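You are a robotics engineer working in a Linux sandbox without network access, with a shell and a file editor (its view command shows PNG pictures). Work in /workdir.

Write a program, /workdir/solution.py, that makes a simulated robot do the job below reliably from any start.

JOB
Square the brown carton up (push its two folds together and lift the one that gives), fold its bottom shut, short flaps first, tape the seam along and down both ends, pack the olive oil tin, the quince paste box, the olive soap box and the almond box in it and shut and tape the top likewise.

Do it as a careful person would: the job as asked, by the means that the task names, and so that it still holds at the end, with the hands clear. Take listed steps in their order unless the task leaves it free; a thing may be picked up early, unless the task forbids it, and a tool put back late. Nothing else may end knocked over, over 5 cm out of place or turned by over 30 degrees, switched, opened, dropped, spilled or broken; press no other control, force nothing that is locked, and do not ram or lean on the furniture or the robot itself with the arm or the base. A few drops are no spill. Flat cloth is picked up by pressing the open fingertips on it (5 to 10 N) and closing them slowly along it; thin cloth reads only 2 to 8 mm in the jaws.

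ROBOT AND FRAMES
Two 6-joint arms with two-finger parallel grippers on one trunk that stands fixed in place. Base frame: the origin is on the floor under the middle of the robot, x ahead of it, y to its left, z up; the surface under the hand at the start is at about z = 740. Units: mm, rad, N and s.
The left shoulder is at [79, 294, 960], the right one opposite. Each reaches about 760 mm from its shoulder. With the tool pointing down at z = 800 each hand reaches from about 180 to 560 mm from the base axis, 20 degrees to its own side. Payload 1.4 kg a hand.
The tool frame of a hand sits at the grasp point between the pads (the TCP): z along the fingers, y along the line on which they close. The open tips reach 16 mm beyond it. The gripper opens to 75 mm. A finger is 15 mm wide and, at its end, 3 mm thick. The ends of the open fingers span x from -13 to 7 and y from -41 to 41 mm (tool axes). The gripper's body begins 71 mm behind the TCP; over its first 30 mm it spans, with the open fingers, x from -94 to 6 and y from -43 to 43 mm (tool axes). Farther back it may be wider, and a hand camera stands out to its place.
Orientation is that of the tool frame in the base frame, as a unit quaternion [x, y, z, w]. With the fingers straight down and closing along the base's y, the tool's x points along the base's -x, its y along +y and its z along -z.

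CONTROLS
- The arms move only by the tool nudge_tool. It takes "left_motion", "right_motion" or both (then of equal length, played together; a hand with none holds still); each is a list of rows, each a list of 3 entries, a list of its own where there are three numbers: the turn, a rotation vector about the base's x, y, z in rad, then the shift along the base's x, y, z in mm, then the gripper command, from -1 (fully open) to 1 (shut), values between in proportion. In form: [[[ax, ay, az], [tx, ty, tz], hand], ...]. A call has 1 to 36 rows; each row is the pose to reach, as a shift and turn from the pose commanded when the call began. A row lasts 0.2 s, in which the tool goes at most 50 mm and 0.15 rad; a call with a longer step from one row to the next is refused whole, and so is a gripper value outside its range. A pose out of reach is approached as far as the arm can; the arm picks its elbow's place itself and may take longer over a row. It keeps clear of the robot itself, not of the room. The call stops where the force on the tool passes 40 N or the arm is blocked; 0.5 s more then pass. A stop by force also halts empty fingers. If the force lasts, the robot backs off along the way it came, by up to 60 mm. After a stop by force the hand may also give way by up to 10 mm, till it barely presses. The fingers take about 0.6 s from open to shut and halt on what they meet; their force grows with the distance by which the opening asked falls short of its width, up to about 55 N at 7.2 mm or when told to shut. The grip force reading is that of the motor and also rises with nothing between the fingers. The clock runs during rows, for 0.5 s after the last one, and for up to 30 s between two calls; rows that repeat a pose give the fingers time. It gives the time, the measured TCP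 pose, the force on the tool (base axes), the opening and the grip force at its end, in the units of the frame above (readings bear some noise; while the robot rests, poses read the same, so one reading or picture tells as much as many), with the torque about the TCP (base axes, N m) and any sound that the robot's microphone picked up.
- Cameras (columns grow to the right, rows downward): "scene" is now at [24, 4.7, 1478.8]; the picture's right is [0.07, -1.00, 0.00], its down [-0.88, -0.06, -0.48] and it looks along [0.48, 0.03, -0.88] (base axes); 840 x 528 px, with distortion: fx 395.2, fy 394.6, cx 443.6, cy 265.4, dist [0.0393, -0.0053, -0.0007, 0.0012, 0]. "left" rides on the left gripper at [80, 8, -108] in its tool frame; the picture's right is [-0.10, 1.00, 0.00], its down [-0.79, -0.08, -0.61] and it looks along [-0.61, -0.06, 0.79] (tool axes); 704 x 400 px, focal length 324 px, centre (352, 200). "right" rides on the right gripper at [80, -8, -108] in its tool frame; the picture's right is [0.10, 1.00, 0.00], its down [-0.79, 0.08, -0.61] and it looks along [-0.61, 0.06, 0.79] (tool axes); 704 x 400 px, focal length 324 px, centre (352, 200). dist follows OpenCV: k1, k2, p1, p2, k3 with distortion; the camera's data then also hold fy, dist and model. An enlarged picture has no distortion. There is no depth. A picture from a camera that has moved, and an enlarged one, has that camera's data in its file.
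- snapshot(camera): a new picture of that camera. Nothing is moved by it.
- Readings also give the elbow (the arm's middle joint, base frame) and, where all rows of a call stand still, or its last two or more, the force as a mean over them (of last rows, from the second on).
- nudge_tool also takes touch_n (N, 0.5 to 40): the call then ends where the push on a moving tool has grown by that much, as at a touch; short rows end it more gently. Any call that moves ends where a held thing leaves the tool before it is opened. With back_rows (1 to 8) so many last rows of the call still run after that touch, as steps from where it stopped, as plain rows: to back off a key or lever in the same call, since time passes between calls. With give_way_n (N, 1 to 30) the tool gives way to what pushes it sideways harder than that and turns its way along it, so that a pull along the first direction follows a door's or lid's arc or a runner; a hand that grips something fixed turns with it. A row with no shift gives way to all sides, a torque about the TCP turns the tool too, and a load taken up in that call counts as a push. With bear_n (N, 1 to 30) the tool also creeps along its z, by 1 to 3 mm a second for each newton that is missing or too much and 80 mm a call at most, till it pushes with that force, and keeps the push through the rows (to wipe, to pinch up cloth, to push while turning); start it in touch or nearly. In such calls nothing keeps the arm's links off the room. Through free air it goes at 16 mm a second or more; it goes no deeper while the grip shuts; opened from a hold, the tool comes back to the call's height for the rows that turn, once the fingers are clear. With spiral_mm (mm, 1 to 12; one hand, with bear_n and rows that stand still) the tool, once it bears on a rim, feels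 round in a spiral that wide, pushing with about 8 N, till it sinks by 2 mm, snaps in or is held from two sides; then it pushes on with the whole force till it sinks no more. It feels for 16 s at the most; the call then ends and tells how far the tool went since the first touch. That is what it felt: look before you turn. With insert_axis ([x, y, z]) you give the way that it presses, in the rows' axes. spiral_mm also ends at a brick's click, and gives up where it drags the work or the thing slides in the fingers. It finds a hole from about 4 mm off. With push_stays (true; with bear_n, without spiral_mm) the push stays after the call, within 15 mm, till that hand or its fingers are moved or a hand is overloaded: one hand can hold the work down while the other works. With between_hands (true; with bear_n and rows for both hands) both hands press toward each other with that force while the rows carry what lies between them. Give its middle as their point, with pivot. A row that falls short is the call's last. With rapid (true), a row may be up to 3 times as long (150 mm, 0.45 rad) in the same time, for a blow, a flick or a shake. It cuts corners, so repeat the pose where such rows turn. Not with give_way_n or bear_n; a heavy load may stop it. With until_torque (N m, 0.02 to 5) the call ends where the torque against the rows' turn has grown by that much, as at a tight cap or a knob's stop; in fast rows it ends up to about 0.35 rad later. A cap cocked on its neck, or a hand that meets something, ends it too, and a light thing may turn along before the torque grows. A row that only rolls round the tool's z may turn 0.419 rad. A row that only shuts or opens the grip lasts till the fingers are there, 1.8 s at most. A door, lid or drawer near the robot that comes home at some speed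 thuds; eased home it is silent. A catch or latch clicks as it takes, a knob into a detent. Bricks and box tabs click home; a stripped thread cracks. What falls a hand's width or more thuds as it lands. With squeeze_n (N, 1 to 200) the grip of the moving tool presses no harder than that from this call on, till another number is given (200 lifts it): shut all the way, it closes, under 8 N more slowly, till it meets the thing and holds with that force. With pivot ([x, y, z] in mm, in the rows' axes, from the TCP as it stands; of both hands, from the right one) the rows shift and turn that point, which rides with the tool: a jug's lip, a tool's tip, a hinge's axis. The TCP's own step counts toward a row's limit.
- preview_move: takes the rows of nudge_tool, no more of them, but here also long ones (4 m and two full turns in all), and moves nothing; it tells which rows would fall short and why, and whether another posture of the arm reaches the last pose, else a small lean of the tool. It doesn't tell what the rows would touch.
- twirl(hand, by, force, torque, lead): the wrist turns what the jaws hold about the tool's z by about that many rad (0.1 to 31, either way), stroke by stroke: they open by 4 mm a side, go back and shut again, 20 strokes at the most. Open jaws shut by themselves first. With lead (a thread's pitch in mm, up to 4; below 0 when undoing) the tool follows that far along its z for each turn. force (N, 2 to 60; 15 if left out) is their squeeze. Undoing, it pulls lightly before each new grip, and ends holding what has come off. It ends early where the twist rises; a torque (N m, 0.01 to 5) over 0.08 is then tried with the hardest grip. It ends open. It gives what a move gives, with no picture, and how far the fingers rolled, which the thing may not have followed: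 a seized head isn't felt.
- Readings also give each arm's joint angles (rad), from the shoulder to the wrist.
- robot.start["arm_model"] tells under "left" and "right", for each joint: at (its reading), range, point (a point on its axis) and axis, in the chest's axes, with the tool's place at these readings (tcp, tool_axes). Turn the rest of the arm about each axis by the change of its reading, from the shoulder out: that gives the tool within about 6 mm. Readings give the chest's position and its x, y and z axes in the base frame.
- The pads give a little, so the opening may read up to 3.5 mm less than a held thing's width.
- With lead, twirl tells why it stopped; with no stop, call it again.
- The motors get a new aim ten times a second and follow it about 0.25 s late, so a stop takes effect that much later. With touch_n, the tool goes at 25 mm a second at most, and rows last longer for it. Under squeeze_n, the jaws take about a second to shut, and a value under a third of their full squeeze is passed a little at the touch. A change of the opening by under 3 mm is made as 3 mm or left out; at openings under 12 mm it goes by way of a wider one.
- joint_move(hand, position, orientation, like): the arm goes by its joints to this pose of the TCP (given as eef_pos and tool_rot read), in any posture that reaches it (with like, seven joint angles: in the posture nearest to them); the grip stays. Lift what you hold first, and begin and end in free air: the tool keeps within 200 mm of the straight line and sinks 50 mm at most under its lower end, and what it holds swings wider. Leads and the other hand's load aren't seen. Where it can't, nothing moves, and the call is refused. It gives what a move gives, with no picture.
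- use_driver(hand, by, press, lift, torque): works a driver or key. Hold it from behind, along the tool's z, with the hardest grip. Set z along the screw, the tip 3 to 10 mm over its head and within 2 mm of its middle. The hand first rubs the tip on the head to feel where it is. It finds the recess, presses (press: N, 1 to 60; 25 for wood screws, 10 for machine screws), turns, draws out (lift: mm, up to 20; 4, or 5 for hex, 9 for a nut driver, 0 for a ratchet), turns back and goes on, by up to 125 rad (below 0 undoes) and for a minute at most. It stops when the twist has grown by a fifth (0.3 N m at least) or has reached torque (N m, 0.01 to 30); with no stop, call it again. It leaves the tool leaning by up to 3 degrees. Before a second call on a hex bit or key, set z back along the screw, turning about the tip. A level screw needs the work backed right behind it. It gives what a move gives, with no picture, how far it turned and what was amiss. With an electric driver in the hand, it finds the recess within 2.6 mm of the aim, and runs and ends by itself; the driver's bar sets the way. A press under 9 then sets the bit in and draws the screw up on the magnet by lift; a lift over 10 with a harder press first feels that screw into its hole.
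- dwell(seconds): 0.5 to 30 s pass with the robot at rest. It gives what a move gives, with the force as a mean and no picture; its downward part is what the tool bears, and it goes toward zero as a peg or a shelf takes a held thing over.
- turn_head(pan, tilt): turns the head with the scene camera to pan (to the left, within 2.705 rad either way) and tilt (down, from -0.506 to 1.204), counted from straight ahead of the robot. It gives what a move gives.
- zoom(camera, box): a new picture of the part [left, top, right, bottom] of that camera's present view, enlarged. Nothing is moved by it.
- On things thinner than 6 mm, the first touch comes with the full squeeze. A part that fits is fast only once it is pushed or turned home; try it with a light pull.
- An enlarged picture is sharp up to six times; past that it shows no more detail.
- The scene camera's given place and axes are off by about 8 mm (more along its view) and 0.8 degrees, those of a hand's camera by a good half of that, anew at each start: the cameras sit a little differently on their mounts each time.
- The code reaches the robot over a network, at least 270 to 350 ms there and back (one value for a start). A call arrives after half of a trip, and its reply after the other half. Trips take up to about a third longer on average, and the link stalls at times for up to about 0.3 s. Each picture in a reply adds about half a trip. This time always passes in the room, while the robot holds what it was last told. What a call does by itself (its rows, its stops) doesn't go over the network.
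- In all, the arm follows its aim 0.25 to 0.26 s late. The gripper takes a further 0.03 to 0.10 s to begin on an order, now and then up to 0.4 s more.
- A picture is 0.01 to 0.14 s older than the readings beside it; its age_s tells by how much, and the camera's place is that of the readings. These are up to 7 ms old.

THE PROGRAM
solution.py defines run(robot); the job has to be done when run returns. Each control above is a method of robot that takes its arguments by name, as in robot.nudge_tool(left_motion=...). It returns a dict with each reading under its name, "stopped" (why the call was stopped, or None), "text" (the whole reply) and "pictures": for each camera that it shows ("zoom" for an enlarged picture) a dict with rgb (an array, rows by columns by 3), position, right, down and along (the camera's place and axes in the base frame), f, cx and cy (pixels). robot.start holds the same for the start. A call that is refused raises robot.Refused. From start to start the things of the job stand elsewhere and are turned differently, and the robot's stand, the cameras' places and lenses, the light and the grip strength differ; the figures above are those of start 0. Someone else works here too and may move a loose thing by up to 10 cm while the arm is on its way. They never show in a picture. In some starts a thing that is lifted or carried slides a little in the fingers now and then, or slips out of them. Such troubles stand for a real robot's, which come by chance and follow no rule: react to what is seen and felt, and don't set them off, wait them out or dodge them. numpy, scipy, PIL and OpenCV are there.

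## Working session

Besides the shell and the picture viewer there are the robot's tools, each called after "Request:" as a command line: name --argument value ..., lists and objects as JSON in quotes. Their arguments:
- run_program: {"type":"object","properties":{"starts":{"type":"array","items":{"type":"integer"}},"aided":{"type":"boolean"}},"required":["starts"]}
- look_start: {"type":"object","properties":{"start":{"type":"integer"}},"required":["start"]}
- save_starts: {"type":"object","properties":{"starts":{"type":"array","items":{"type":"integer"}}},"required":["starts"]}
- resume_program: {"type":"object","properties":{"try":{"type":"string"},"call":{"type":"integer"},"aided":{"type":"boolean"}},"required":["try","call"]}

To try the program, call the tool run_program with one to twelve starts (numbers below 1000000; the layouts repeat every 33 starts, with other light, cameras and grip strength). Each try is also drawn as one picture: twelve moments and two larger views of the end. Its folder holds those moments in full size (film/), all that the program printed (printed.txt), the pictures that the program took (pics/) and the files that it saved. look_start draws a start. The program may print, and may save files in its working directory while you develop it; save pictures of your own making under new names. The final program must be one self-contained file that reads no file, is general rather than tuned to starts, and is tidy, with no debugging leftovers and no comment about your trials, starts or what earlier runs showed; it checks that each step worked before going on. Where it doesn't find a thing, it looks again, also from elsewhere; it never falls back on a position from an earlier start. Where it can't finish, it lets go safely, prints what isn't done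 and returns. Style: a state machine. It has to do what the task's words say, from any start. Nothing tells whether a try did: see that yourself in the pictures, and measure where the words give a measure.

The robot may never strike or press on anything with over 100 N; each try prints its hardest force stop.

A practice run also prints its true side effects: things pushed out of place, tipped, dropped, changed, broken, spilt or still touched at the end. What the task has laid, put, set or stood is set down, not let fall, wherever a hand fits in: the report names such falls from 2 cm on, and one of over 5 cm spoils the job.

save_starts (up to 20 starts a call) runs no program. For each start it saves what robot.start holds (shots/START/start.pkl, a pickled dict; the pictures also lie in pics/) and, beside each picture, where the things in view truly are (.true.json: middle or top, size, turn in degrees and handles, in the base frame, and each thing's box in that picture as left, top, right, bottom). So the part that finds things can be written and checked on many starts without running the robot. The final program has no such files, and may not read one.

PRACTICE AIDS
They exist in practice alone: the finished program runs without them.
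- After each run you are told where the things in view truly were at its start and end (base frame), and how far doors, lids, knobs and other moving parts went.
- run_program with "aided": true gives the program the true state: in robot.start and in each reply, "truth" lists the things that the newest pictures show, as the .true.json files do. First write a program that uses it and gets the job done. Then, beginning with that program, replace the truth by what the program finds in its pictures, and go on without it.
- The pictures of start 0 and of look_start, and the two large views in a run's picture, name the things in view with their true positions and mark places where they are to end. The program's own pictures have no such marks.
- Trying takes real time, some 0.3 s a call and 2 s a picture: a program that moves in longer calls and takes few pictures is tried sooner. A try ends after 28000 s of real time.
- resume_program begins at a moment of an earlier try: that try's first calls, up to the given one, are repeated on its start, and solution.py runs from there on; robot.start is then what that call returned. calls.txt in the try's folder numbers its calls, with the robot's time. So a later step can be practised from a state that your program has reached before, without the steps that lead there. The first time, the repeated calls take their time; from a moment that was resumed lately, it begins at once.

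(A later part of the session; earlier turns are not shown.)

```bash
cd /workdir; cat src/g_job.py
```

```text
# ---------------------------------------------------------------------------------------------- the job

class End(NamedTuple):
    """An end of the carton while it is up, and how the carton is handled then."""
    name: str
    hinge: float
    short_limits: dict
    brace: float
    folding: Place
    taping: Place


BOTTOM = End('bottom', 916.5, {'left': 152, 'right': 152}, 8.5, Place(470, -80, 6), Place(430, -72, 53))
TOP = End('top', 843.0, {'left': 152, 'right': 108}, 6.0, Place(474, -80, 4), Place(452, -72, 52))
TUMBLING, LYING = Place(460, -40, 10), Place(505, -35, 3)
FLAPS_UP, SHORT_BENT = (0, 0, 0, 0), (0, 0, 30, 30)
SHORT_IN, FAR_IN, LONG_IN, TAPED = (0, 0, 90, 90), (0, 47, 90, 90), (47, 47, 90, 90), (90, 90, 90, 90)


class Job:
    """The state machine. Each state looks, checks what was done before, acts, and names the next state."""

    VISITS = {'clear': 20, 'fetch': 9, 'pack': 30, 'stow': 12, 'take_gun': 16, 'lay_gun': 10, 'turn_over': 8, 'turn_upright': 8}
    AFTER_TROUBLE = {'square': 'stand'}

    def __init__(self, robot):
        self.arms, self.eyes = Arms(robot), Eyes(robot)
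        self.gun = TapeGun(self.arms)
        self.corner = self.work = self.parking = self.gun_place = self.gun_home = self.carton = self.doubted = None
        self.card, self.goods, self.shape, self.tries = [], {}, [FLAT], {}
        self.end, self.flaps, self.opening, self.far, self.strips = BOTTOM, FLAPS_UP, 0.0, 780.0, 0
        self.whole = self.sealed = False
        self.packed, self.attempt, self.tumbles = [], 0, 0

    def run(self):
        state, visits = 'survey', Counter()
        while state != 'done':
            self.attempt = visits[state, self.end.name]
            visits[state, self.end.name] += 1
            if self.attempt >= self.VISITS.get(state, 6):
                return self.give_up(state)
            try:
                state = self.step(state)
            except Exception as trouble:  # Whatever went wrong, the hands let go and the state looks anew.
                print(f'{state}: {trouble}')
                self.let_go()
                state = self.AFTER_TROUBLE.get(state, state)
        print('Done.')

    def step(self, state):
        return getattr(self, state)()

    def give_up(self, state):
        with suppress(Trouble):
            self.put_gun_back()
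        self.let_go()
        left = [f'taping the {end.name}' for end in (BOTTOM, TOP)[self.end is TOP:] if not (end is self.end and self.sealed)]
        left += [f'packing the {good.name}' for good in GOODS if good not in self.packed]
        print(f'Stopped in the state "{state}". Not done: {", ".join(left) or "putting the tape gun back"}.')

    # ---- moving about

    def height(self, points):
        """How high a hand must keep at these points on its way."""
        heights = np.full(len(points), TABLE + 65)
        if self.carton:
            corners, local = np.concatenate(self.shape), self.carton.local(points)
            over = np.all((local > corners.min(0) - 25) & (local < corners.max(0) + 25), axis=1, where=(True, True, False))
            heights[over] = max(corners[:, 2].max() + 25, TABLE + 65)
        return heights

    def go(self, goals, **options):
        self.arms.travel(goals, self.height, **options)

    def rest(self):
        """Takes the hands out of the view. With the tape gun, the right one waits beyond the carton's right end."""
        poses = dict(REST)
        if self.gun.held():
            if self.gun.level():
                self.go({'right': self.gun.halfway()}, turn=29, hold=0)
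            poses['right'] = self.gun.over(Top(self.end.taping, self.end.hinge), -185, 65, 86)
        goals = {hand: pose for hand, pose in poses.items() if norm(self.arms.told[hand].p - pose.p) > 1}
        if goals:
            self.go(goals, turn=29 if self.gun.held() else 41)
        for hand in goals:
            self.arms.anchor(hand)

    def let_go(self):
        """Takes the load off, opens the fingers and draws the hands back. The tape gun stays in the hand."""
        arms = self.arms
        slack = {hand: arms.pose(hand).opened(min(arms.gap(hand) + 25, OPEN)) for hand in SIDE}
        if self.gun.held():
            slack['right'] = slack['right'].opened(SHUT)
        with suppress(Trouble):
            arms.move(slack, hold=3, squeeze_n=200)
            arms.move({hand: pose.moved(45 * Z - 30 * pose.R[:, 2]) for hand, pose in slack.items()}, speed=80)
        with suppress(Trouble):
            self.rest()

    def approach(self, goals, solids, **options):
        """Takes the hands to a thing that was just seen. Tells whether it is still there."""
        before = self.eyes.last
        self.go(goals, **options)
        corners = np.concatenate(solids)
        confirmed = np.shape(self.doubted) == corners.shape and np.abs(self.doubted - corners).max() < 6
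        moved = self.eyes.again().bared(before, solids) > 6 and not confirmed
        self.doubted = corners if moved else None
        return not moved

    # ---- looking

    def solids(self, but=None):
        things = {good: placed(place, [good.solid()]) for good, place in self.goods.items()}
        things['card'] = self.card
        if self.carton:
            things['carton'] = placed(self.carton, self.shape)
        if self.gun_place:
            things['gun'] = self.gun.solids() if self.gun.held() else gun_solids(self.gun_place)
        return [solid for thing, solids in things.items() if thing != but for solid in solids]

    def hidden(self, view, but=None):
        """Where in a view a thing can't be: on another one, or off the table. Its rim counts half for the goods."""
        near, left = self.corner
        if but in GOODS:
            zones = [block((near - out, left - 1350, TABLE), (830, left + out, TABLE + 5 * out)) for out in (0, 10)]
        else:
            zones = [block((near - 90, left - 1350, TABLE), (near + 600, left + 45, TABLE + 50))]
        table = np.mean([view.mask([zone]) for zone in zones], 0)
        return np.maximum(1 - table, view.mask(self.solids(but), 3 * view.mm(zones[0][0])))

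    def search(self, name, finder, least, around=None):
        """Runs a finder on a close view round some solids, then on whole views with the head turned about."""
        views = [lambda: self.eyes.close_up(np.concatenate(around), 50)] if around else []
        for look in views + [lambda pan=pan: self.eyes.view(pan) for pan in (0.0, -0.45, 0.45)]:
            grade, *found = finder(look())
            if grade > least:
                return found
        raise Trouble(f'the {name} is not to be seen')

    def see_flat(self):
        self.carton, = self.search('flat carton', lambda view: find_flat(view, self.hidden(view, 'carton')), 0.7,
                                   self.carton and placed(self.carton, [FLAT]))

    def see_gun(self):
        self.gun_place, = self.search('tape gun', lambda view: find_gun(view, self.hidden(view, 'gun')), 0.25,
                                      self.gun_place and gun_solids(self.gun_place))

    def spot_good(self, good, view):
        """Looks for a good where it was last, then everywhere, lying flat or on its edge."""
        hidden, found = self.hidden(view, good), []
        for seeds, shape in product(([self.goods[good].xy] if good in self.goods else [], None), (good, good.on_edge())):
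            grade, place = find_good(view, shape, hidden, seeds)
            found.append((grade - 0.08 * (shape != good), place))
            if grade > (0.62 if seeds else 0.75):
                break
        return max(found, key=lambda result: result[0])

    def see_good(self, good, view=None):
        grade, place = self.spot_good(good, view) if view else (0, None)
        if grade < 0.55:
            last = good in self.goods and placed(self.goods[good], [good.solid()])
            place, = self.search(good.name, lambda view: self.spot_good(good, view), 0.5, last)
        self.goods[good] = place

    def see_goods(self, goods):
        view = self.eyes.view()
        for good in sorted(goods, key=(ALMOND, TIN, QUINCE, SOAP).index):
            self.see_good(good, view)

    def fit(self, view, shape, values=(), steps=()):
        starts = [(self.carton.x + x, self.carton.y + y, self.carton.yaw + yaw, *values)
                  for x in range(-100, 101, 50) for y in range(-100, 101, 50) for yaw in (-30, 0, 30)]
        return fit_carton(view, self.hidden(view, 'carton'), shape, starts, steps)

    def see_carton(self, shape, values=(), steps=()):
        """Finds the opened carton by the outline that shape(*values) gives it."""
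        self.rest()
        self.carton, values = self.search('carton', lambda view: self.fit(view, shape, values, steps), 0.6,
                                          placed(self.carton, shape(*values)))
        self.shape = shape(*values)
        return values

    def see_standing(self):
        self.see_carton(lambda: standing(self.end.hinge, self.flaps))
        return Top(self.carton, self.end.hinge)

    def see_long_flaps(self):
        angle, = self.see_carton(lambda angle: standing(self.end.hinge, (angle, angle, 90, 90)), [70], [14])
        self.flaps = TAPED if angle > 72 else LONG_IN
        return Top(self.carton, self.end.hinge)

    def on_its_side(self, otherwise):
        """Finds the carton, and tells whether its outline is that of one on its side or the other."""
        def finder(view):
            return max((*self.fit(view, lambda: shape)[:2], shape is ON_SIDE) for shape in (ON_SIDE, otherwise))

        self.rest()
        self.carton, lying = self.search('carton', finder, 0.6, placed(self.carton, ON_SIDE + otherwise))
        self.shape = ON_SIDE if lying else otherwise
        return lying

    def see_roller(self):
        roller, G = self.gun.felt()
        grade, place = find_roller(self.eyes.close_up(np.concatenate(self.gun.solids()), 60), roller, G)
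        return place if grade > 0.6 else None

    # ---- steps that several states share

    def shift_good(self, shift):
        good, goal, carried = shift
        self.see_good(good)
        start = self.goods[good]
        if carried:
            if self.take_good(good):
                put_down(self.arms, good, goal)
                self.goods[good] = goal
        else:
            spot, gap = drag_spot(good, start)
            track = [start.toward(goal, share).at(*spot, TABLE + good.height) for share in np.linspace(0, 1, 7)]
            if self.approach({'left': drag_pose('left', track[0] + 70 * Z, gap)}, placed(start, [good.solid()])):
                drag(self.arms, {'left': track}, 8, gap)
                self.goods[good] = goal

    def take_good(self, good):
        """Tells whether the good is in the hand now. One that lay on its edge is only laid flat."""
        place = self.goods[good]
        over = grasp_pose(place, TABLE + good.height + 65).opened(OPEN)
        if not self.approach({'left': over}, placed(place, [good.solid()])):
            return False
        take(self.arms, good, place)
        flat = spans(self.arms, good.width)
        if not flat:
            lay_flat(self.arms, good, place)
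        return flat

    def count_in(self, good):
        del self.goods[good]
        self.packed.append(good)

    def put_gun_back(self):
        """Lays the gun down, near where it was and turned so that the hand gets at it well."""
        if self.gun.held():
            self.gun.unbend()
            berth = self.gun.berth(self.gun_home)
            if not self.gun.level():
                self.go({'right': self.gun.halfway()}, turn=29, hold=0)
            self.go({'right': self.gun.lying(berth, 80)}, turn=29)
            self.gun.lay(berth)
            self.gun_place = berth

    def reach_gun(self, pose):
        there = self.approach({'right': pose}, gun_solids(self.gun_place)[:1])
        if there:
            self.gun_home = self.gun_home or self.gun_place
        return there

    def slide_gun(self, goal):
        slide = GunSlide(self.arms, self.gun_place, goal)
        if self.reach_gun(slide.hover()):
            slide.run()
            self.gun_place = goal

    def stood_up(self, opening, goal, shape):
        """Stands the lying carton on its far end, unless it was moved meanwhile."""
        hover = {hand: end_flap_pose(hand, self.carton, opening, 55, 125) for hand in SIDE}
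        there = self.approach(hover, placed(self.carton, self.shape))
        if there:
            stand_up(self.arms, self.carton, opening, self.shape[0][:, 0].max(), goal)
            self.carton, self.shape = goal, shape
        return there

    def brought(self, goal, mm=16, degrees=7):
        """Tells whether the carton is at a place, and moves it there if it is not."""
        tries = self.tries.get(goal, 0)
        if self.carton.near(goal, mm + 3 * tries, degrees + tries):
            return True
        self.tries[goal] = tries + 1
        if self.end is TOP and self.carton.near(goal, 35, 12):
            goal = self.carton.toward(goal, 1.6)
        body, clamp = placed(self.carton, self.shape[:1]), Clamp(self.arms, 0, 835 if goal is LYING else 885, 8.5)
        top = Top(self.carton, self.end.hinge + (0, 6, -5)[tries % 3])
        if self.end is TOP and self.approach({'left': top.towing(self.flaps[1], 36, back=65)}, body):
            tow(self.arms, top, self.flaps[1], goal)
            self.carton = goal
        if self.end is BOTTOM and self.approach(clamp.hover(self.carton), body):
            clamp.slide(self.carton, goal)
            self.carton = goal
        return False

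    # ---- the states

    def survey(self):
        self.rest()
        self.eyes.calibrate()
        view = self.eyes.view()
        self.corner = find_table(view)
        self.see_flat()
        self.card = find_card(view, view.mask(self.solids('card')))
        self.far = min([780] + [corners[:, 0].min() - 6 for corners in self.card])
        self.see_gun()
        self.see_goods(GOODS)
        gun_side = np.concatenate(gun_solids(self.gun_place))[:, 1].max()
        self.work = Place(min(508, self.far - 128), max(np.clip(self.corner[1] - 440, -105, -60), gun_side + 285), 0)
        self.parking = Parking(self.corner, self.work, flat_patch(self.carton), [])
        return 'clear'

    def clear(self):
        """Puts the goods aside."""
        self.rest()
        self.see_goods(self.goods)
        shift = self.parking.next_shift(self.goods)
        if shift is None:
            return 'fetch'
        self.shift_good(shift)
        return 'clear'

    def fetch(self):
        """Slides the flat carton between the hands."""
        self.rest()
        self.see_flat()
        start, goal = self.carton, self.work.shifted(0, -75)
        if start.near(goal, 18, 6):
            return 'square'
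        route = flat_route(start, goal, self.far, np.concatenate(gun_solids(self.gun_place))[:, 1].max() + 15)
        across = rot_z(-(start.yaw + route[-1].yaw) / 2)[:2, 1] * 95
        spots = {hand: across * side for hand, side in SIDE.items()}
        if left_reach(start.shifted(*spots['left'])) > 690:
            spots, route = {'right': (0, 0)}, [place._replace(yaw=start.yaw) for place in route[:5]]
        tracks = {hand: [place.at(*spot, TABLE + 10) for place in [start] + route] for hand, spot in spots.items()}
        if self.approach({hand: drag_pose(hand, track[0] + 70 * Z) for hand, track in tracks.items()}, placed(start, [FLAT])):
            drag(self.arms, tracks, 7)
            self.carton = route[-1]
        return 'fetch'

    def square(self):
        wall = self.carton.shifted(0, 0 if self.opening else 75)
        squaring = Squaring(self.arms, wall, self.opening)
        if not self.approach(squaring.hover(), placed(self.carton, self.shape)):
            return 'stand' if self.opening else 'fetch'
        self.carton, self.shape = wall.shifted(0, 15), sleeve(80)
        squaring.run()
        return 'stand'

    def stand(self):
        self.opening, = self.see_carton(sleeve, [80], [8])
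        if self.opening < 12:
            self.carton, self.shape, self.opening = self.carton.shifted(0, -75), [FLAT], 0.0
            return 'fetch'
        if self.opening < 75:
            return 'square'
        return 'start_short' if self.stood_up(self.opening, BOTTOM.folding, standing(BOTTOM.hinge, FLAPS_UP)) else 'stand'

    def start_short(self):
        top = self.see_standing()
        if self.approach({hand: top.fork(hand, 0, off=20, up=40) for hand in SIDE}, placed(self.carton, self.shape[:1])):
            start_short(self.arms, top)
            self.flaps = SHORT_BENT
            return 'fold_short'
        return 'start_short'

    def fold_short(self):
        top = self.see_standing()
        if (self.end is BOTTOM or self.brought(self.end.folding)) and self.approach(
                {hand: short_fold(self.arms, top, hand).pose(0, off=30) for hand in SIDE}, placed(self.carton, self.shape[:1])):
            fold_short(self.arms, top, max(self.flaps[2] - 5, 0), self.end.short_limits)
            self.flaps = SHORT_IN
            return 'fold_long'
        return 'fold_short'

    def fold_long(self):
        if self.flaps == LONG_IN:
            return 'take_gun'
        top, far = self.see_standing(), self.flaps[1]
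        if self.approach({'left': top.pinch(far, 50, back=65), 'right': top.prod(-62, 110 if far else 45)},
                         placed(self.carton, self.shape[:1])):
            fold_far(self.arms, top, far)
            self.flaps = FAR_IN
            fold_near(self.arms, top, self.end.brace)
            self.flaps = LONG_IN
            leave_flap(self.arms, top, 46, 30)
            return 'take_gun'
        return 'fold_long'

    def take_gun(self):
        if self.gun.held():
            return 'tape'
        self.see_standing()
        if (self.end is TOP and self.flaps == TAPED) or self.brought(self.end.taping, 20, 8):
            self.see_gun()
            if self.gun.awkward(self.gun_place):
                self.slide_gun(HANDY)
            elif self.reach_gun(self.gun.over_handle(self.gun_place)):
                self.gun.take(self.gun_place)
        return 'take_gun'

    def tape(self):
        self.rest()
        if not self.gun.held() or (roller := self.see_roller()) is None:
            return 'lay_gun'
        self.gun.correct(roller)
        eye = self.eyes.last.eye
        top = self.see_long_flaps()
        if not self.carton.near(self.end.taping, 45, 13):
            return 'lay_gun'
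        if not self.approach({'left': top.astride(100, 0, gap=OPEN)}, placed(self.carton, self.shape[:1])):
            return 'tape'
        self.strips += 1
        self.whole = Taping(self.gun, top, eye, self.strips - 1).run()
        return 'check_tape'

    def check_tape(self):
        self.see_long_flaps()
        holds = self.flaps == TAPED and tape_holds(self.eyes.last, self.carton, self.end.hinge)
        self.sealed = holds and (self.whole or self.strips >= 4)
        return 'lay_gun' if self.sealed else 'tape'

    def lay_gun(self):
        """While the gun is still needed it only has to be out of the way. In the end it goes back to its place."""
        self.put_gun_back()
        self.rest()
        self.see_gun()
        if not self.sealed:
            return 'take_gun'
        goal, mm, degrees = (self.gun_home, 32, 20) if self.end is TOP else (self.gun.berth(self.gun_home), 70, 55)
        if self.gun_place.shifted(*GUN_CENTRE).near(goal.shifted(*GUN_CENTRE), mm + self.attempt, degrees + self.attempt):
            return 'done' if self.end is TOP else 'turn_over'
        self.slide_gun(goal)
        return 'lay_gun'

    def turn_over(self):
        """Where the carton did not swing far enough, it is taken nearer to its edge."""
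        if self.on_its_side(standing(BOTTOM.hinge, TAPED)):
            return 'turn_upright'
        clamp = Clamp(self.arms, max(-45 - 4 * self.tumbles, -53), 860, 12)
        if self.brought(TUMBLING, 30, 12) and self.approach(clamp.hover(self.carton), placed(self.carton, self.shape[:1])):
            self.tumbles += 1
            clamp.tumble(self.carton, LYING.shifted(42, 0))
            self.carton, self.shape = LYING, ON_SIDE
        return 'turn_over'

    def turn_upright(self):
        upright_shape = standing(TOP.hinge, FLAPS_UP)
        if self.on_its_side(upright_shape):
            if self.brought(LYING, 30, 10):
                self.stood_up(90, PACKING.shifted(8, 0), upright_shape)
            return 'turn_upright'
        self.end, self.flaps, self.strips, self.sealed = TOP, FLAPS_UP, 0, False
        patch = Patch(*PACKING, HALF_WIDE, HALF_LONG + 5)
        self.parking = Parking(self.corner, None, patch, [patch])
        return 'pack'

    def pack(self):
        self.see_standing()
        if not self.goods:
            return 'fold_short'
        if self.brought(PACKING, 14, 6):
            self.see_goods(self.goods)
            if shift := self.parking.next_shift(self.goods):
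                self.shift_good(shift)
            else:
                self.see_good(next_good(self.goods))
                if self.take_good(next_good(self.goods)):
                    return 'stow'
        return 'pack'

    def stow(self):
        good = next_good(self.goods)
        stowing = Stowing(self.arms, good, self.carton)
        try:
            stowing.bring_in()
            stowing.set_down()
        except Trouble as trouble:
            print(f'stow: {trouble}')
            with suppress(Trouble):
                stowing.back_out()
                check_held(self.arms, good)
                put_down(self.arms, good, self.goods[good])
            self.let_go()
            return 'look_for_good'
        self.count_in(good)
        return 'pack'

    def look_for_good(self):
        """A good left the hand on its way. The carton's near row is out of sight: it is there unless it lies outside."""
        good = next_good(self.goods)
        self.see_standing()
        for pan in (0.0, 0.45):
            grade, place = self.spot_good(good, self.eyes.view(pan))
            if grade > 0.55 and self.parking.rim(good, place) > 0 and place.x < self.far - 25:
                self.goods[good] = place
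                return 'pack'
        self.count_in(good)
        return 'pack'


def run(robot):
    Job(robot).run()
```

```bash
cd /workdir; cat src/f_moves.py | sed -n 1,430p
```

```text
# ---------------------------------------------------------------------------------------------- moving the goods

GRIP_DEPTH = 17.0
GRIP_TILT = 7.0
GOODS_SQUEEZE = 20


def grasp_pose(place, z):
    """The left hand with its fingertips at a height, closing across the place's x axis."""
    point = place.at(0, 0, z)
    heading = outward('left', point)
    return tips_at(point, upright('left', point, aim(heading + wrap(place.yaw - heading, 180), GRIP_TILT), spare=3))


def take(arms, good, place):
    """Takes a good from above, beginning over it, and lifts it. Where a fingertip lands on it, the hand tries aside."""
    z = TABLE + good.height - GRIP_DEPTH
    for spot in (place.shifted(0, aside) for aside in (0, 9, -9)):
        arms.move({'left': grasp_pose(spot, z + 32)}, speed=100, hold=1)
        arms.move({'left': grasp_pose(spot, z).moved(arms.lag('left'))}, speed=60, hold=1)
        if arms.pose('left').tips[2] < z + 9:
            break
    else:
        raise Trouble(f'the fingers do not get past the {good.name}')
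    arms.grip({'left': SHUT}, hold=5, squeeze=GOODS_SQUEEZE)
    check_held(arms, good)
    arms.move({'left': grasp_pose(spot, z + 62)}, speed=100, hold=1)
    check_held(arms, good)


def spans(arms, size):
    return abs(arms.gap('left') + 1 - size) < 5


def check_held(arms, good):
    if not (spans(arms, good.width) or spans(arms, good.height)):
        raise Trouble(f'the {good.name} is not between the fingers')


def lay_flat(arms, good, place):
    """Tips a good that was taken on its edge beyond its balance, and draws the fingers out from under it."""
    def pose(side, up=0.0):
        tipped = rot(place.R @ X, -50 * side)
        lever = place.R @ vec(0, -side * good.height / 2, good.height - GRIP_DEPTH)
        return tips_at(place.at(0, -side * good.width / 2, TABLE + up) + tipped @ lever,
                       tipped @ grasp_pose(place, TABLE + 20).R)

    side = max((1, -1), key=lambda side: margin('left', pose(side)))
    arms.move({'left': pose(side, 45)}, speed=80, hold=1)
    down = pose(side).moved(arms.lag('left'))
    arms.move({'left': down}, speed=50, hold=1)
    arms.grip({'left': good.height + 14})
    arms.move({'left': [down.moved(Z * up - 40 * down.R[:, 2]) for up in (0, 70)]}, speed=80)


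def put_down(arms, good, place):
    z = TABLE + good.height - GRIP_DEPTH
    arms.travel({'left': grasp_pose(place, z + 62)}, lambda points: TABLE + good.height + 40, speed=150)
    check_held(arms, good)
    lag = arms.lag('left')
    arms.move({'left': [grasp_pose(place, z + rise).moved(lag) for rise in (10, -10)]}, speed=60, hold=1)
    arms.move({'left': grasp_pose(place, z).moved(lag * (1, 1, 0)).opened(OPEN)}, hold=3, squeeze_n=200)
    arms.move({'left': grasp_pose(place, z + 70)}, speed=100)


def drag_pose(hand, point, gap=SHUT):
    """The hand with a pad's edge at a point. Far out it has to be open: then it is the pad of the upper finger."""
    R = upright(hand, point, aim(outward(hand, point), 0) @ rot_z(90 if gap else 70 * (hand == 'left')), 25, 12)
    return tips_at(point - R[:, 1] * np.sign(R[2, 1]) * gap / 2, R, gap)


def drag_spot(good, place):
    """Where on a good the left hand presses to drag it, and how far open it is. Off its axes the good would tip."""
    nearer = place.local(SHOULDER['left'])[:2]
    if norm(nearer) < 640:
        return np.zeros(2), SHUT
    axis = np.argmax(abs(nearer))
    inset = 0.75 * good.height * abs(unit(nearer)[axis])
    return np.eye(2)[axis] * np.sign(nearer) * ((good.length, good.width)[axis] / 2 - inset), 1.1 * good.height


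def drag(arms, tracks, force, gap=SHUT):
    """Presses the fingertips on a thing, beginning over it, and draws each hand along its track of points."""
    def poses(index, up=0.0, firm=0.0, pull=0.0):
        result = {}
        for hand, track in tracks.items():
            point, way = track[index] + Z * up, track[index] - track[index - 1]
            point -= rot_z(outward(hand, point)) @ X * 0.7 * min(up, gap) * (gap > 0)
            load = force * min(1, 560 / norm(point - SHOULDER[hand])) * (pull * way / max(norm(way), 1) - firm * Z)
            result[hand] = loaded(hand, drag_pose(hand, point, gap), (load, point))
        return result

    arms.move(poses(0, 18), speed=100, hold=1)
    arms.move({hand: [poses(0, -3)[hand].moved(arms.lag(hand)), poses(0, 0, 0.5)[hand]] for hand in tracks}, speed=60)
    arms.move(poses(0, 0, 1), speed=60, hold=1)
    ends = {hand: arms.pose(hand).tips + track[-1] - track[0] for hand, track in tracks.items()}
    path = [poses(index, 0, 1, 0.4) for index in range(1, len(next(iter(tracks.values()))))]
    arms.move({hand: [step[hand] for step in path] for hand in tracks}, speed=70, hold=1)
    for _ in range(2):
        short = {hand: (end - arms.pose(hand).tips) * (1, 1, 0) for hand, end in ends.items()}
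        if max(map(norm, short.values())) > 5:
            arms.move({hand: arms.told[hand].moved(np.clip(short[hand], -25, 25)) for hand in tracks}, speed=50, hold=1)
    arms.move({hand: [poses(-1, up)[hand] for up in (0, 75)] for hand in tracks}, speed=100)


class Stowing:
    """Puts the held good into the carton."""

    # The row of each good (-1 near, 1 far), the height of its floor, and the height at which it clears the other row.
    PLACES = {TIN: (-1, 747, 802), QUINCE: (1, 747, 802),
              SOAP: (-1, 747 + TIN.height, 807), ALMOND: (1, 747 + QUINCE.height, 830)}

    def __init__(self, arms, good, carton):
        self.arms, self.good, self.carton = arms, good, carton
        self.row, self.floor, self.clear = self.PLACES[good]
        self.x, self.lean = (42, 16.6) if self.row > 0 else (-37, -12)
        self.y = -20.0

    def pose(self, x, y, underside, lean=0.0):
        point = self.carton.at(x, y, underside + self.good.height - GRIP_DEPTH)
        R = self.carton.R @ rot_y(-lean) @ aim(-90, GRIP_TILT)
        return tips_at(point, R if lean else upright('left', point, R))

    def in_row(self, up, off=0.0, lean=1.0):
        return self.pose(self.x - off * self.row, self.y, self.floor + up, self.lean * lean)

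    def over_row(self):
        return self.pose(10 * self.row, self.y, 835, self.lean / 2)

    def bring_in(self):
        arms, start = self.arms, self.carton.local(self.arms.told['left'].tips)
        arms.travel({'left': self.pose(np.clip(start[0], -100, 20), max(start[1], 230), 930)}, lambda points: TABLE + 80)
        arms.move({'left': [self.pose(0, 100, 935), self.pose(0, -10, 935)]}, speed=120, hold=1)
        check_held(arms, self.good)
        arms.move({'left': [self.pose(0, -10, 880), self.pose(0, -15, 845)]}, speed=100, hold=1)

    def lower(self, lag):
        """The hand only just fits between the short flaps. Where it lands on one, it is swung toward it."""
        for _ in range(4):
            down = [self.over_row(), self.in_row(self.clear - self.floor), self.in_row(12)]
            self.arms.move({'left': [pose.moved(lag) for pose in down]}, speed=60, hold=1)
            _, aside, short = (self.arms.lag('left') - lag) @ self.carton.R
            if short > -10:
                return
            self.y += 10 * np.sign(aside)

    def set_down(self):
        """Sets the good down and lets go; a stop on the way down means that it has arrived."""
        arms, lag = self.arms, self.arms.lag('left')
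        with suppress(Trouble):
            self.lower(lag)
            arms.move({'left': self.in_row(-8, 2).moved(lag)}, speed=40, hold=1)
        arms.move({'left': self.in_row(4, 4).opened(self.good.width + 9)}, hold=3, squeeze_n=200)
        arms.move({'left': [self.in_row(30, 8, 0.9), self.over_row()]}, speed=100)
        if self.good == SOAP:
            self.push_to_wall()
        arms.move({'left': [self.pose(0, -10, 870), self.pose(0, -10, 925), self.pose(0, 200, 925)]}, speed=100)

    def push_to_wall(self):
        """Makes room for the other row."""
        arms, y = self.arms, self.y + 8
        arms.move({'left': [self.pose(20, y, self.floor + up).opened(SHUT) for up in (45, 40, 4)]}, speed=60, hold=1)
        arms.move({'left': self.pose(-20, y, self.floor + 4, -8).moved(arms.lag('left'))}, speed=40, hold=1)
        arms.move({'left': self.pose(0, y, self.floor + 15)}, speed=100)

    def back_out(self):
        x, y, _ = self.carton.local(self.arms.pose('left').tips)
        if y < 200:
            self.arms.move({'left': [self.pose(x, y, 945), self.pose(0, 100, 945), self.pose(0, 230, 945)]}, speed=100, hold=1)


# ---------------------------------------------------------------------------------------------- opening the carton

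class Squaring:
    """Opens the lying carton. Its place is that of the lower long wall, and the opening is 0 while it is flat."""

    def __init__(self, arms, carton, opening):
        self.arms, self.carton, self.opening, self.left = arms, carton, opening, carton.R @ Y
        self.folds = {'left': carton.at(0, 111, TABLE), 'right': carton.at(0, -261, TABLE)}
        self.hinge = carton.at(0, -114, TABLE + 4)

    def at_fold(self, hand, off=0.0, up=0.0, push=0.0, lift=0.0, lean=-40):
        """The shut hand at its fold on the table."""
        out = self.left * SIDE[hand]
        return pressing(hand, self.folds[hand] + out * off + Z * up, aim(self.carton.yaw, 0, lean * (hand == 'left')),
                        Z * lift - out * push, SHUT)

    def brace(self, force, lean=-40):
        return self.at_fold('left', push=force, lift=-3, lean=lean)

    def bend(self, angle, firm=1, off=0):
        """The right hand at the raised fold."""
        R = aim(self.carton.yaw, ramp(angle, [30, 100], [0, 31.5]), -ramp(angle, [60, 120], [0, 28.6]))
        out, on = Z * sin(angle) - self.left * cos(angle), Z * cos(angle) + self.left * sin(angle)
        point = self.hinge + out * 152 + R[:, 2] * ramp(angle, [20, 90], [10, 16]) - R[:, 1] * (8 + off)
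        force = on * ramp(angle, [90, 115], [1.5, 2.5]) - out * ramp(angle, [20, 50, 90, 115, 140], [10, 5, 3, 5, 3])
        return pressing('right', point, R, force * firm, SHUT)

    def beside(self, hand, up):
        return self.bend(self.opening, 0, 22).moved(Z * up) if hand == 'right' and self.opening else self.at_fold(hand, 14, up)

    def hover(self):
        return {hand: self.beside(hand, 75) for hand in SIDE}

    def run(self):
        self.arms.move({hand: self.beside(hand, 20) for hand in SIDE}, speed=100, hold=1)
        self.arms.move({hand: self.beside(hand, -9).moved(self.arms.lag(hand)) for hand in SIDE}, speed=50, hold=1)
        for hand in SIDE:
            self.folds[hand][2] = self.arms.pose(hand).tips[2]
        if not self.opening:
            self.lift_fold()
        self.bend_over()

    def lift_fold(self):
        """Pushes the folds together and lifts the right one."""
        arms = self.arms
        arms.move({'left': self.brace(3), 'right': self.at_fold('right', push=3, lift=-1)}, speed=40, hold=1)
        arms.move({'left': self.brace(24), 'right': self.at_fold('right', push=24)}, speed=60, hold=1)
        self.hinge = self.carton.at(0, self.carton.local(arms.pose('right').tips)[1] + 144, TABLE + 4)
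        arms.move({'right': self.at_fold('right', up=35, push=24, lift=2)}, speed=30, hold=1)
        arms.move({'left': self.brace(10), 'right': self.bend(22)}, speed=60)

    def bend_over(self):
        """Bends the walls past square, so that they stay open."""
        arms = self.arms
        for brace, angles, speed in (((5, -40), (30, 40, 50), 60), ((2, -63), (60, 70, 80, 90), 80), ((2, -63), (100, 110, 122), 80)):
            if path := [self.bend(angle) for angle in angles if angle > self.opening]:
                arms.move({'left': self.brace(*brace), 'right': path}, speed=speed)
        arms.move({'left': [arms.told['left'].moved(self.left * out + Z * up) for out, up in ((8, 25), (30, 60), (170, 100))]})
        arms.move({'right': [self.bend(angle) for angle in np.linspace(122, 142, 5)]}, speed=60, hold=2)
        arms.move({'right': [self.bend(angle, 0) for angle in np.linspace(130, 70, 6)] + [self.bend(70, 0, 30)]}, speed=80)


def end_flap_pose(hand, carton, opening, back=0.0, up=0.0, tilt=70):
    """A hand before its short flap at the near end of the lying carton, as level as it can be."""
    point = carton.at(-99 - back, 111.5 * SIDE[hand] - 64 * cos(opening) / sin(opening), TABLE + 64 + up)
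    point[0] = max(point[0], 337)
    while tilt > 50 and margin(hand, tips_at(point, aim(carton.yaw, tilt))) < 2.5:
        tilt -= 1
    return tips_at(point, aim(carton.yaw, tilt), 45)


def stand_up(arms, carton, opening, depth, goal):
    """Takes the lying carton by its near short flaps and tips it onto its far end, which lies at a depth."""
    arms.move({hand: [end_flap_pose(hand, carton, opening, back, up) for back, up in ((55, 65), (45, 10), (0, 0))]
               for hand in SIDE}, speed=100, hold=1)
    arms.grip(dict.fromkeys(SIDE, SHUT), squeeze=8)
    check_pinched(arms, SIDE)
    first, last = carton.shifted(depth - 9, 0), goal.shifted(-90, -5)

    def pose(hand, tipped, tilt, lift=-2.0):
        edge = first.toward(last, min(tipped / 55, 1))
        point = edge.at(0, 0, TABLE + lift) + edge.R @ rot_y(tipped) @ vec(-93 - depth, 111.5 * SIDE[hand], 68)
        return tips_at(point, aim(edge.yaw, tilt))

    level = {hand: np.degrees(np.arccos(-arms.told[hand].R[2, 2])) for hand in SIDE}
    arms.move({hand: [pose(hand, tipped, level[hand] - tipped, ramp(tipped, [0, 10, 45, 55], [5, 15, 15, -2]))
                      for tipped in np.linspace(0, 55, 8)] for hand in SIDE}, speed=100, turn=23, hold=1)
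    for hand in SIDE:
        arms.move({hand: [arms.told[hand].opened(20)] * 3 + [pose(hand, 55, 52), pose(hand, 55, 52).opened(SHUT)]}, hold=4)
    arms.move({hand: [pose(hand, tipped, 107 - tipped) for tipped in np.linspace(55, 90, 5)] for hand in SIDE},
              speed=80, hold=1)
    arms.grip(dict.fromkeys(SIDE, 45))
    arms.move({hand: [Pose(arms.told[hand].p + goal.R @ shift, aim(goal.yaw, tilt))
                      for shift, tilt in (((-25, 0, 70), 32), ((-40, 70 * side, 75), 40))] for hand, side in SIDE.items()},
              speed=80)


def pinched(arms, hand):
    return 1.2 < arms.gap(hand) < 9


def check_pinched(arms, hands):
    if not all(pinched(arms, hand) for hand in hands):
        raise Trouble('the fingers missed a flap')


# ---------------------------------------------------------------------------------------------- moving the carton

def clamp_pose(hand, carton, x, z, gap=0.0, force=0.0, lift=0.0, back=0.0):
    """The shut hand at its end wall of the carton, or a gap off it and drawn back."""
    side, k = SIDE[hand], ramp(carton.yaw, [15, 53], [0, 1])
    if hand == 'left':
        R, away = aim(-80 - 40 * k, 60), vec(0, 0.2, 0.7)
    else:
        R, away = aim(55 - 25 * k - 0.15 * k * back, 60, 17 * k - 0.1 * k * back), vec(-0.8 * k, 0.2 * k - 0.2, 0.8 - 0.35 * k)
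    R = carton.R @ R
    pose = Pose(carton.at(*(vec(x, side * (HALF_LONG + gap), z) + away * back)) - R @ (-6, 0, TIP), R, SHUT)
    return loaded(hand, pose, (carton.R @ (0, -side * force, lift), pose.tips))


class Clamp:
    """Holds the carton between the fingertips of both hands, by its end walls."""

    def __init__(self, arms, x, z, force):
        self.arms, self.x, self.z, self.force = arms, x, z, force
        self.lags = dict.fromkeys(SIDE, np.zeros(3))

    def pose(self, hand, carton, up=0.0, **options):
        return clamp_pose(hand, carton, self.x, self.z + up, **options).moved(self.lags[hand])

    def hover(self, carton):
        return {hand: self.pose(hand, carton, gap=25, back=90) for hand in SIDE}

    def close(self, carton):
        self.arms.move({hand: [self.pose(hand, carton, gap=18, back=15), self.pose(hand, carton, gap=10)]
                        for hand in SIDE}, speed=100, hold=1)
        self.lags = {hand: self.arms.lag(hand) for hand in SIDE}
        self.arms.move({hand: [self.pose(hand, carton), self.pose(hand, carton, force=self.force)] for hand in SIDE},
                       speed=60, hold=1)
        self.check()

    def tips(self):
        return [pose.p + pose.R @ (-6, 0, TIP) for pose in map(self.arms.pose, SIDE)]

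    def check(self):
        left, right = self.tips()
        if not 190 < norm(left - right) < 260:
            raise Trouble('the carton is not between the hands')

    def felt(self):
        left, right = self.tips()
        return np.append((left + right)[:2] / 2, bearing(left - right))

    def open(self, carton, up=0.0):
        self.arms.move({hand: [self.pose(hand, carton, up), self.pose(hand, carton, up, gap=20),
                               self.pose(hand, carton, up, gap=25, back=90)] for hand in SIDE}, speed=80)

    def slide(self, start, goal):
        """Moves the carton, and makes up for what the soft arms fall short by."""
        self.close(start)
        first, lead, done = self.felt(), np.zeros(3), 0.0

        def pose(hand, share):
            carton = start.toward(goal, share)
            twist = -carton.R @ X * SIDE[hand] * HALF_LONG * np.radians(lead[2])
            return self.pose(hand, carton, 12, force=self.force, lift=1).moved(np.append(lead[:2], 0) + twist)

        for share in (0.35, 0.7, 1, 1, 1):
            self.arms.move({hand: [pose(hand, s) for s in np.linspace(done, share, 3)] for hand in SIDE},
                           speed=60, turn=17, hold=1)
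            self.check()
            short, done = first + (np.array(goal) - start) * share - self.felt(), share
            if share == 1 and norm(short[:2]) < 4 and abs(short[2]) < 1.5:
                break
            lead = np.clip(lead + short * (0.8, 0.8, 1.2), (-35, -35, -17), (35, 35, 17))
        self.arms.move({hand: self.pose(hand, goal, -4, force=self.force) for hand in SIDE}, speed=60, hold=1)
        self.open(goal)

    def tumble(self, start, goal, high=950, end=870):
        """Lifts the carton by its near side, so that it swings over between the fingertips, and sets it down."""
        self.close(start)
        self.arms.move({hand: [self.pose(hand, start.toward(goal, share), (high - self.z) * share, force=self.force, lift=0.5)
                               for share in (0.25, 0.5, 0.75, 1)] for hand in SIDE}, speed=60, turn=23, hold=2)
        self.check()
        self.arms.move({hand: self.pose(hand, goal, end - 8 - self.z, force=self.force) for hand in SIDE}, speed=50, hold=1)
        self.open(goal, end - self.z)


# ---------------------------------------------------------------------------------------------- folding

def on_flap(hinge, inward, angle, radius, off=0.0):
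    """A point on a flap's outer face, or off it, and the direction out of that face."""
    out = Z * sin(angle) - inward * cos(angle)
    return hinge + (Z * cos(angle) + inward * sin(angle)) * radius + out * (4 + off), out


class Top:
    """Poses over the upper end of the standing carton, in its axes and from the height of its long hinges."""

    def __init__(self, carton, z):
        self.carton, self.z = carton, z

    def at(self, x, y, z):
        return self.carton.at(x, y, self.z + z)

    def local(self, point):
        return self.carton.local(point) - Z * self.z

    def press(self, hand, point, R, force=(0, 0, 0), gap=SHUT):
        return pressing(hand, self.at(*point), self.carton.R @ R, self.carton.R @ force, gap)

    def fork(self, hand, angle, force=0.0, off=0.0, up=0.0, gap=40):
        """The open hand astride its short flap, with the pad of the outer finger on it."""
        inward, R = -Y * SIDE[hand], aim(0, 15, -32 * SIDE[hand])
        point, out = on_flap(-112 * inward - 3.5 * Z - 4 * SIDE[hand] * X, inward, angle, 56, off - 2)
        return self.press(hand, point + Z * up - R[:, 1] * SIDE[hand] * gap / 2, R, -out * force, gap)

    def pinch(self, angle, gap, down=0.0, brace=0.0, back=0.0, radius=34):
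        """The left hand with the far flap between its fingers."""
        point, _ = on_flap(vec(77, 85 + back, 0), -X, angle, radius, -4)
        return self.press('left', point, rot_y(-angle) @ aim(-90, 76), (-brace, -0.08 * down, -down), gap)

    def towing(self, angle, gap, back=0.0):
        """The left hand at a long flap: over the near one while it is upright, else at the far one's end."""
        if angle:
            return self.pinch(angle, gap, back=back, radius=44)
        return self.press('left', (-77, 0.3 * back, 45 + back), aim(-90, 25), gap=gap)

    def prod(self, y, z, force=0.0):
        """The right hand over the right short flap."""
        return self.press('right', (-20, y, z), aim(80, 55), -Z * force)

    def astride(self, z=4.0, down=15.5, brace=0.0, y=40, gap=32):
        """The left hand with a finger on each long flap."""
        return self.press('left', (0, y, z), aim(-90, 30), (0, -brace, -down), gap)

    def beside_seam(self, z=3.0, down=13.0, x=40, y=10, brace=0.0):
        """The open left hand, leaned out of the tape gun's way, with the pad of its upper finger on the far flap."""
        R, point = self.carton.R @ aim(-105, 32, -26), self.at(x, y, z)
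        pose = tips_at(point - R[:, 1] * np.sign(R[2, 1]) * OPEN / 2, R, OPEN)
        return loaded('left', pose, (self.carton.R @ vec(0, brace, -down), point))


def tow(arms, top, angle, goal):
    """Draws the upright carton to a place by a flap, and makes up for what the soft arm falls short by."""
    start = top.carton
    arms.move({'left': top.towing(angle, 36)}, speed=80, hold=1)
    arms.grip({'left': SHUT}, hold=4)
    check_pinched(arms, ['left'])
    first = arms.pose('left')
    last = Pose(goal.at(*start.local(first.p)), goal.R @ start.R.T @ first.R)
    arms.move({'left': [Top(start.toward(goal, share), top.z).towing(angle, SHUT) for share in np.linspace(0.2, 1, 5)]},
              speed=70, turn=20, hold=1)
    for _ in range(2):
        now, told = arms.pose('left'), arms.told['left']
        short, turn = (last.p - now.p) * (1, 1, 0), np.degrees(rotvec(last.R @ now.R.T)[2])
        if norm(short) > 4 or abs(turn) > 1.5:
```

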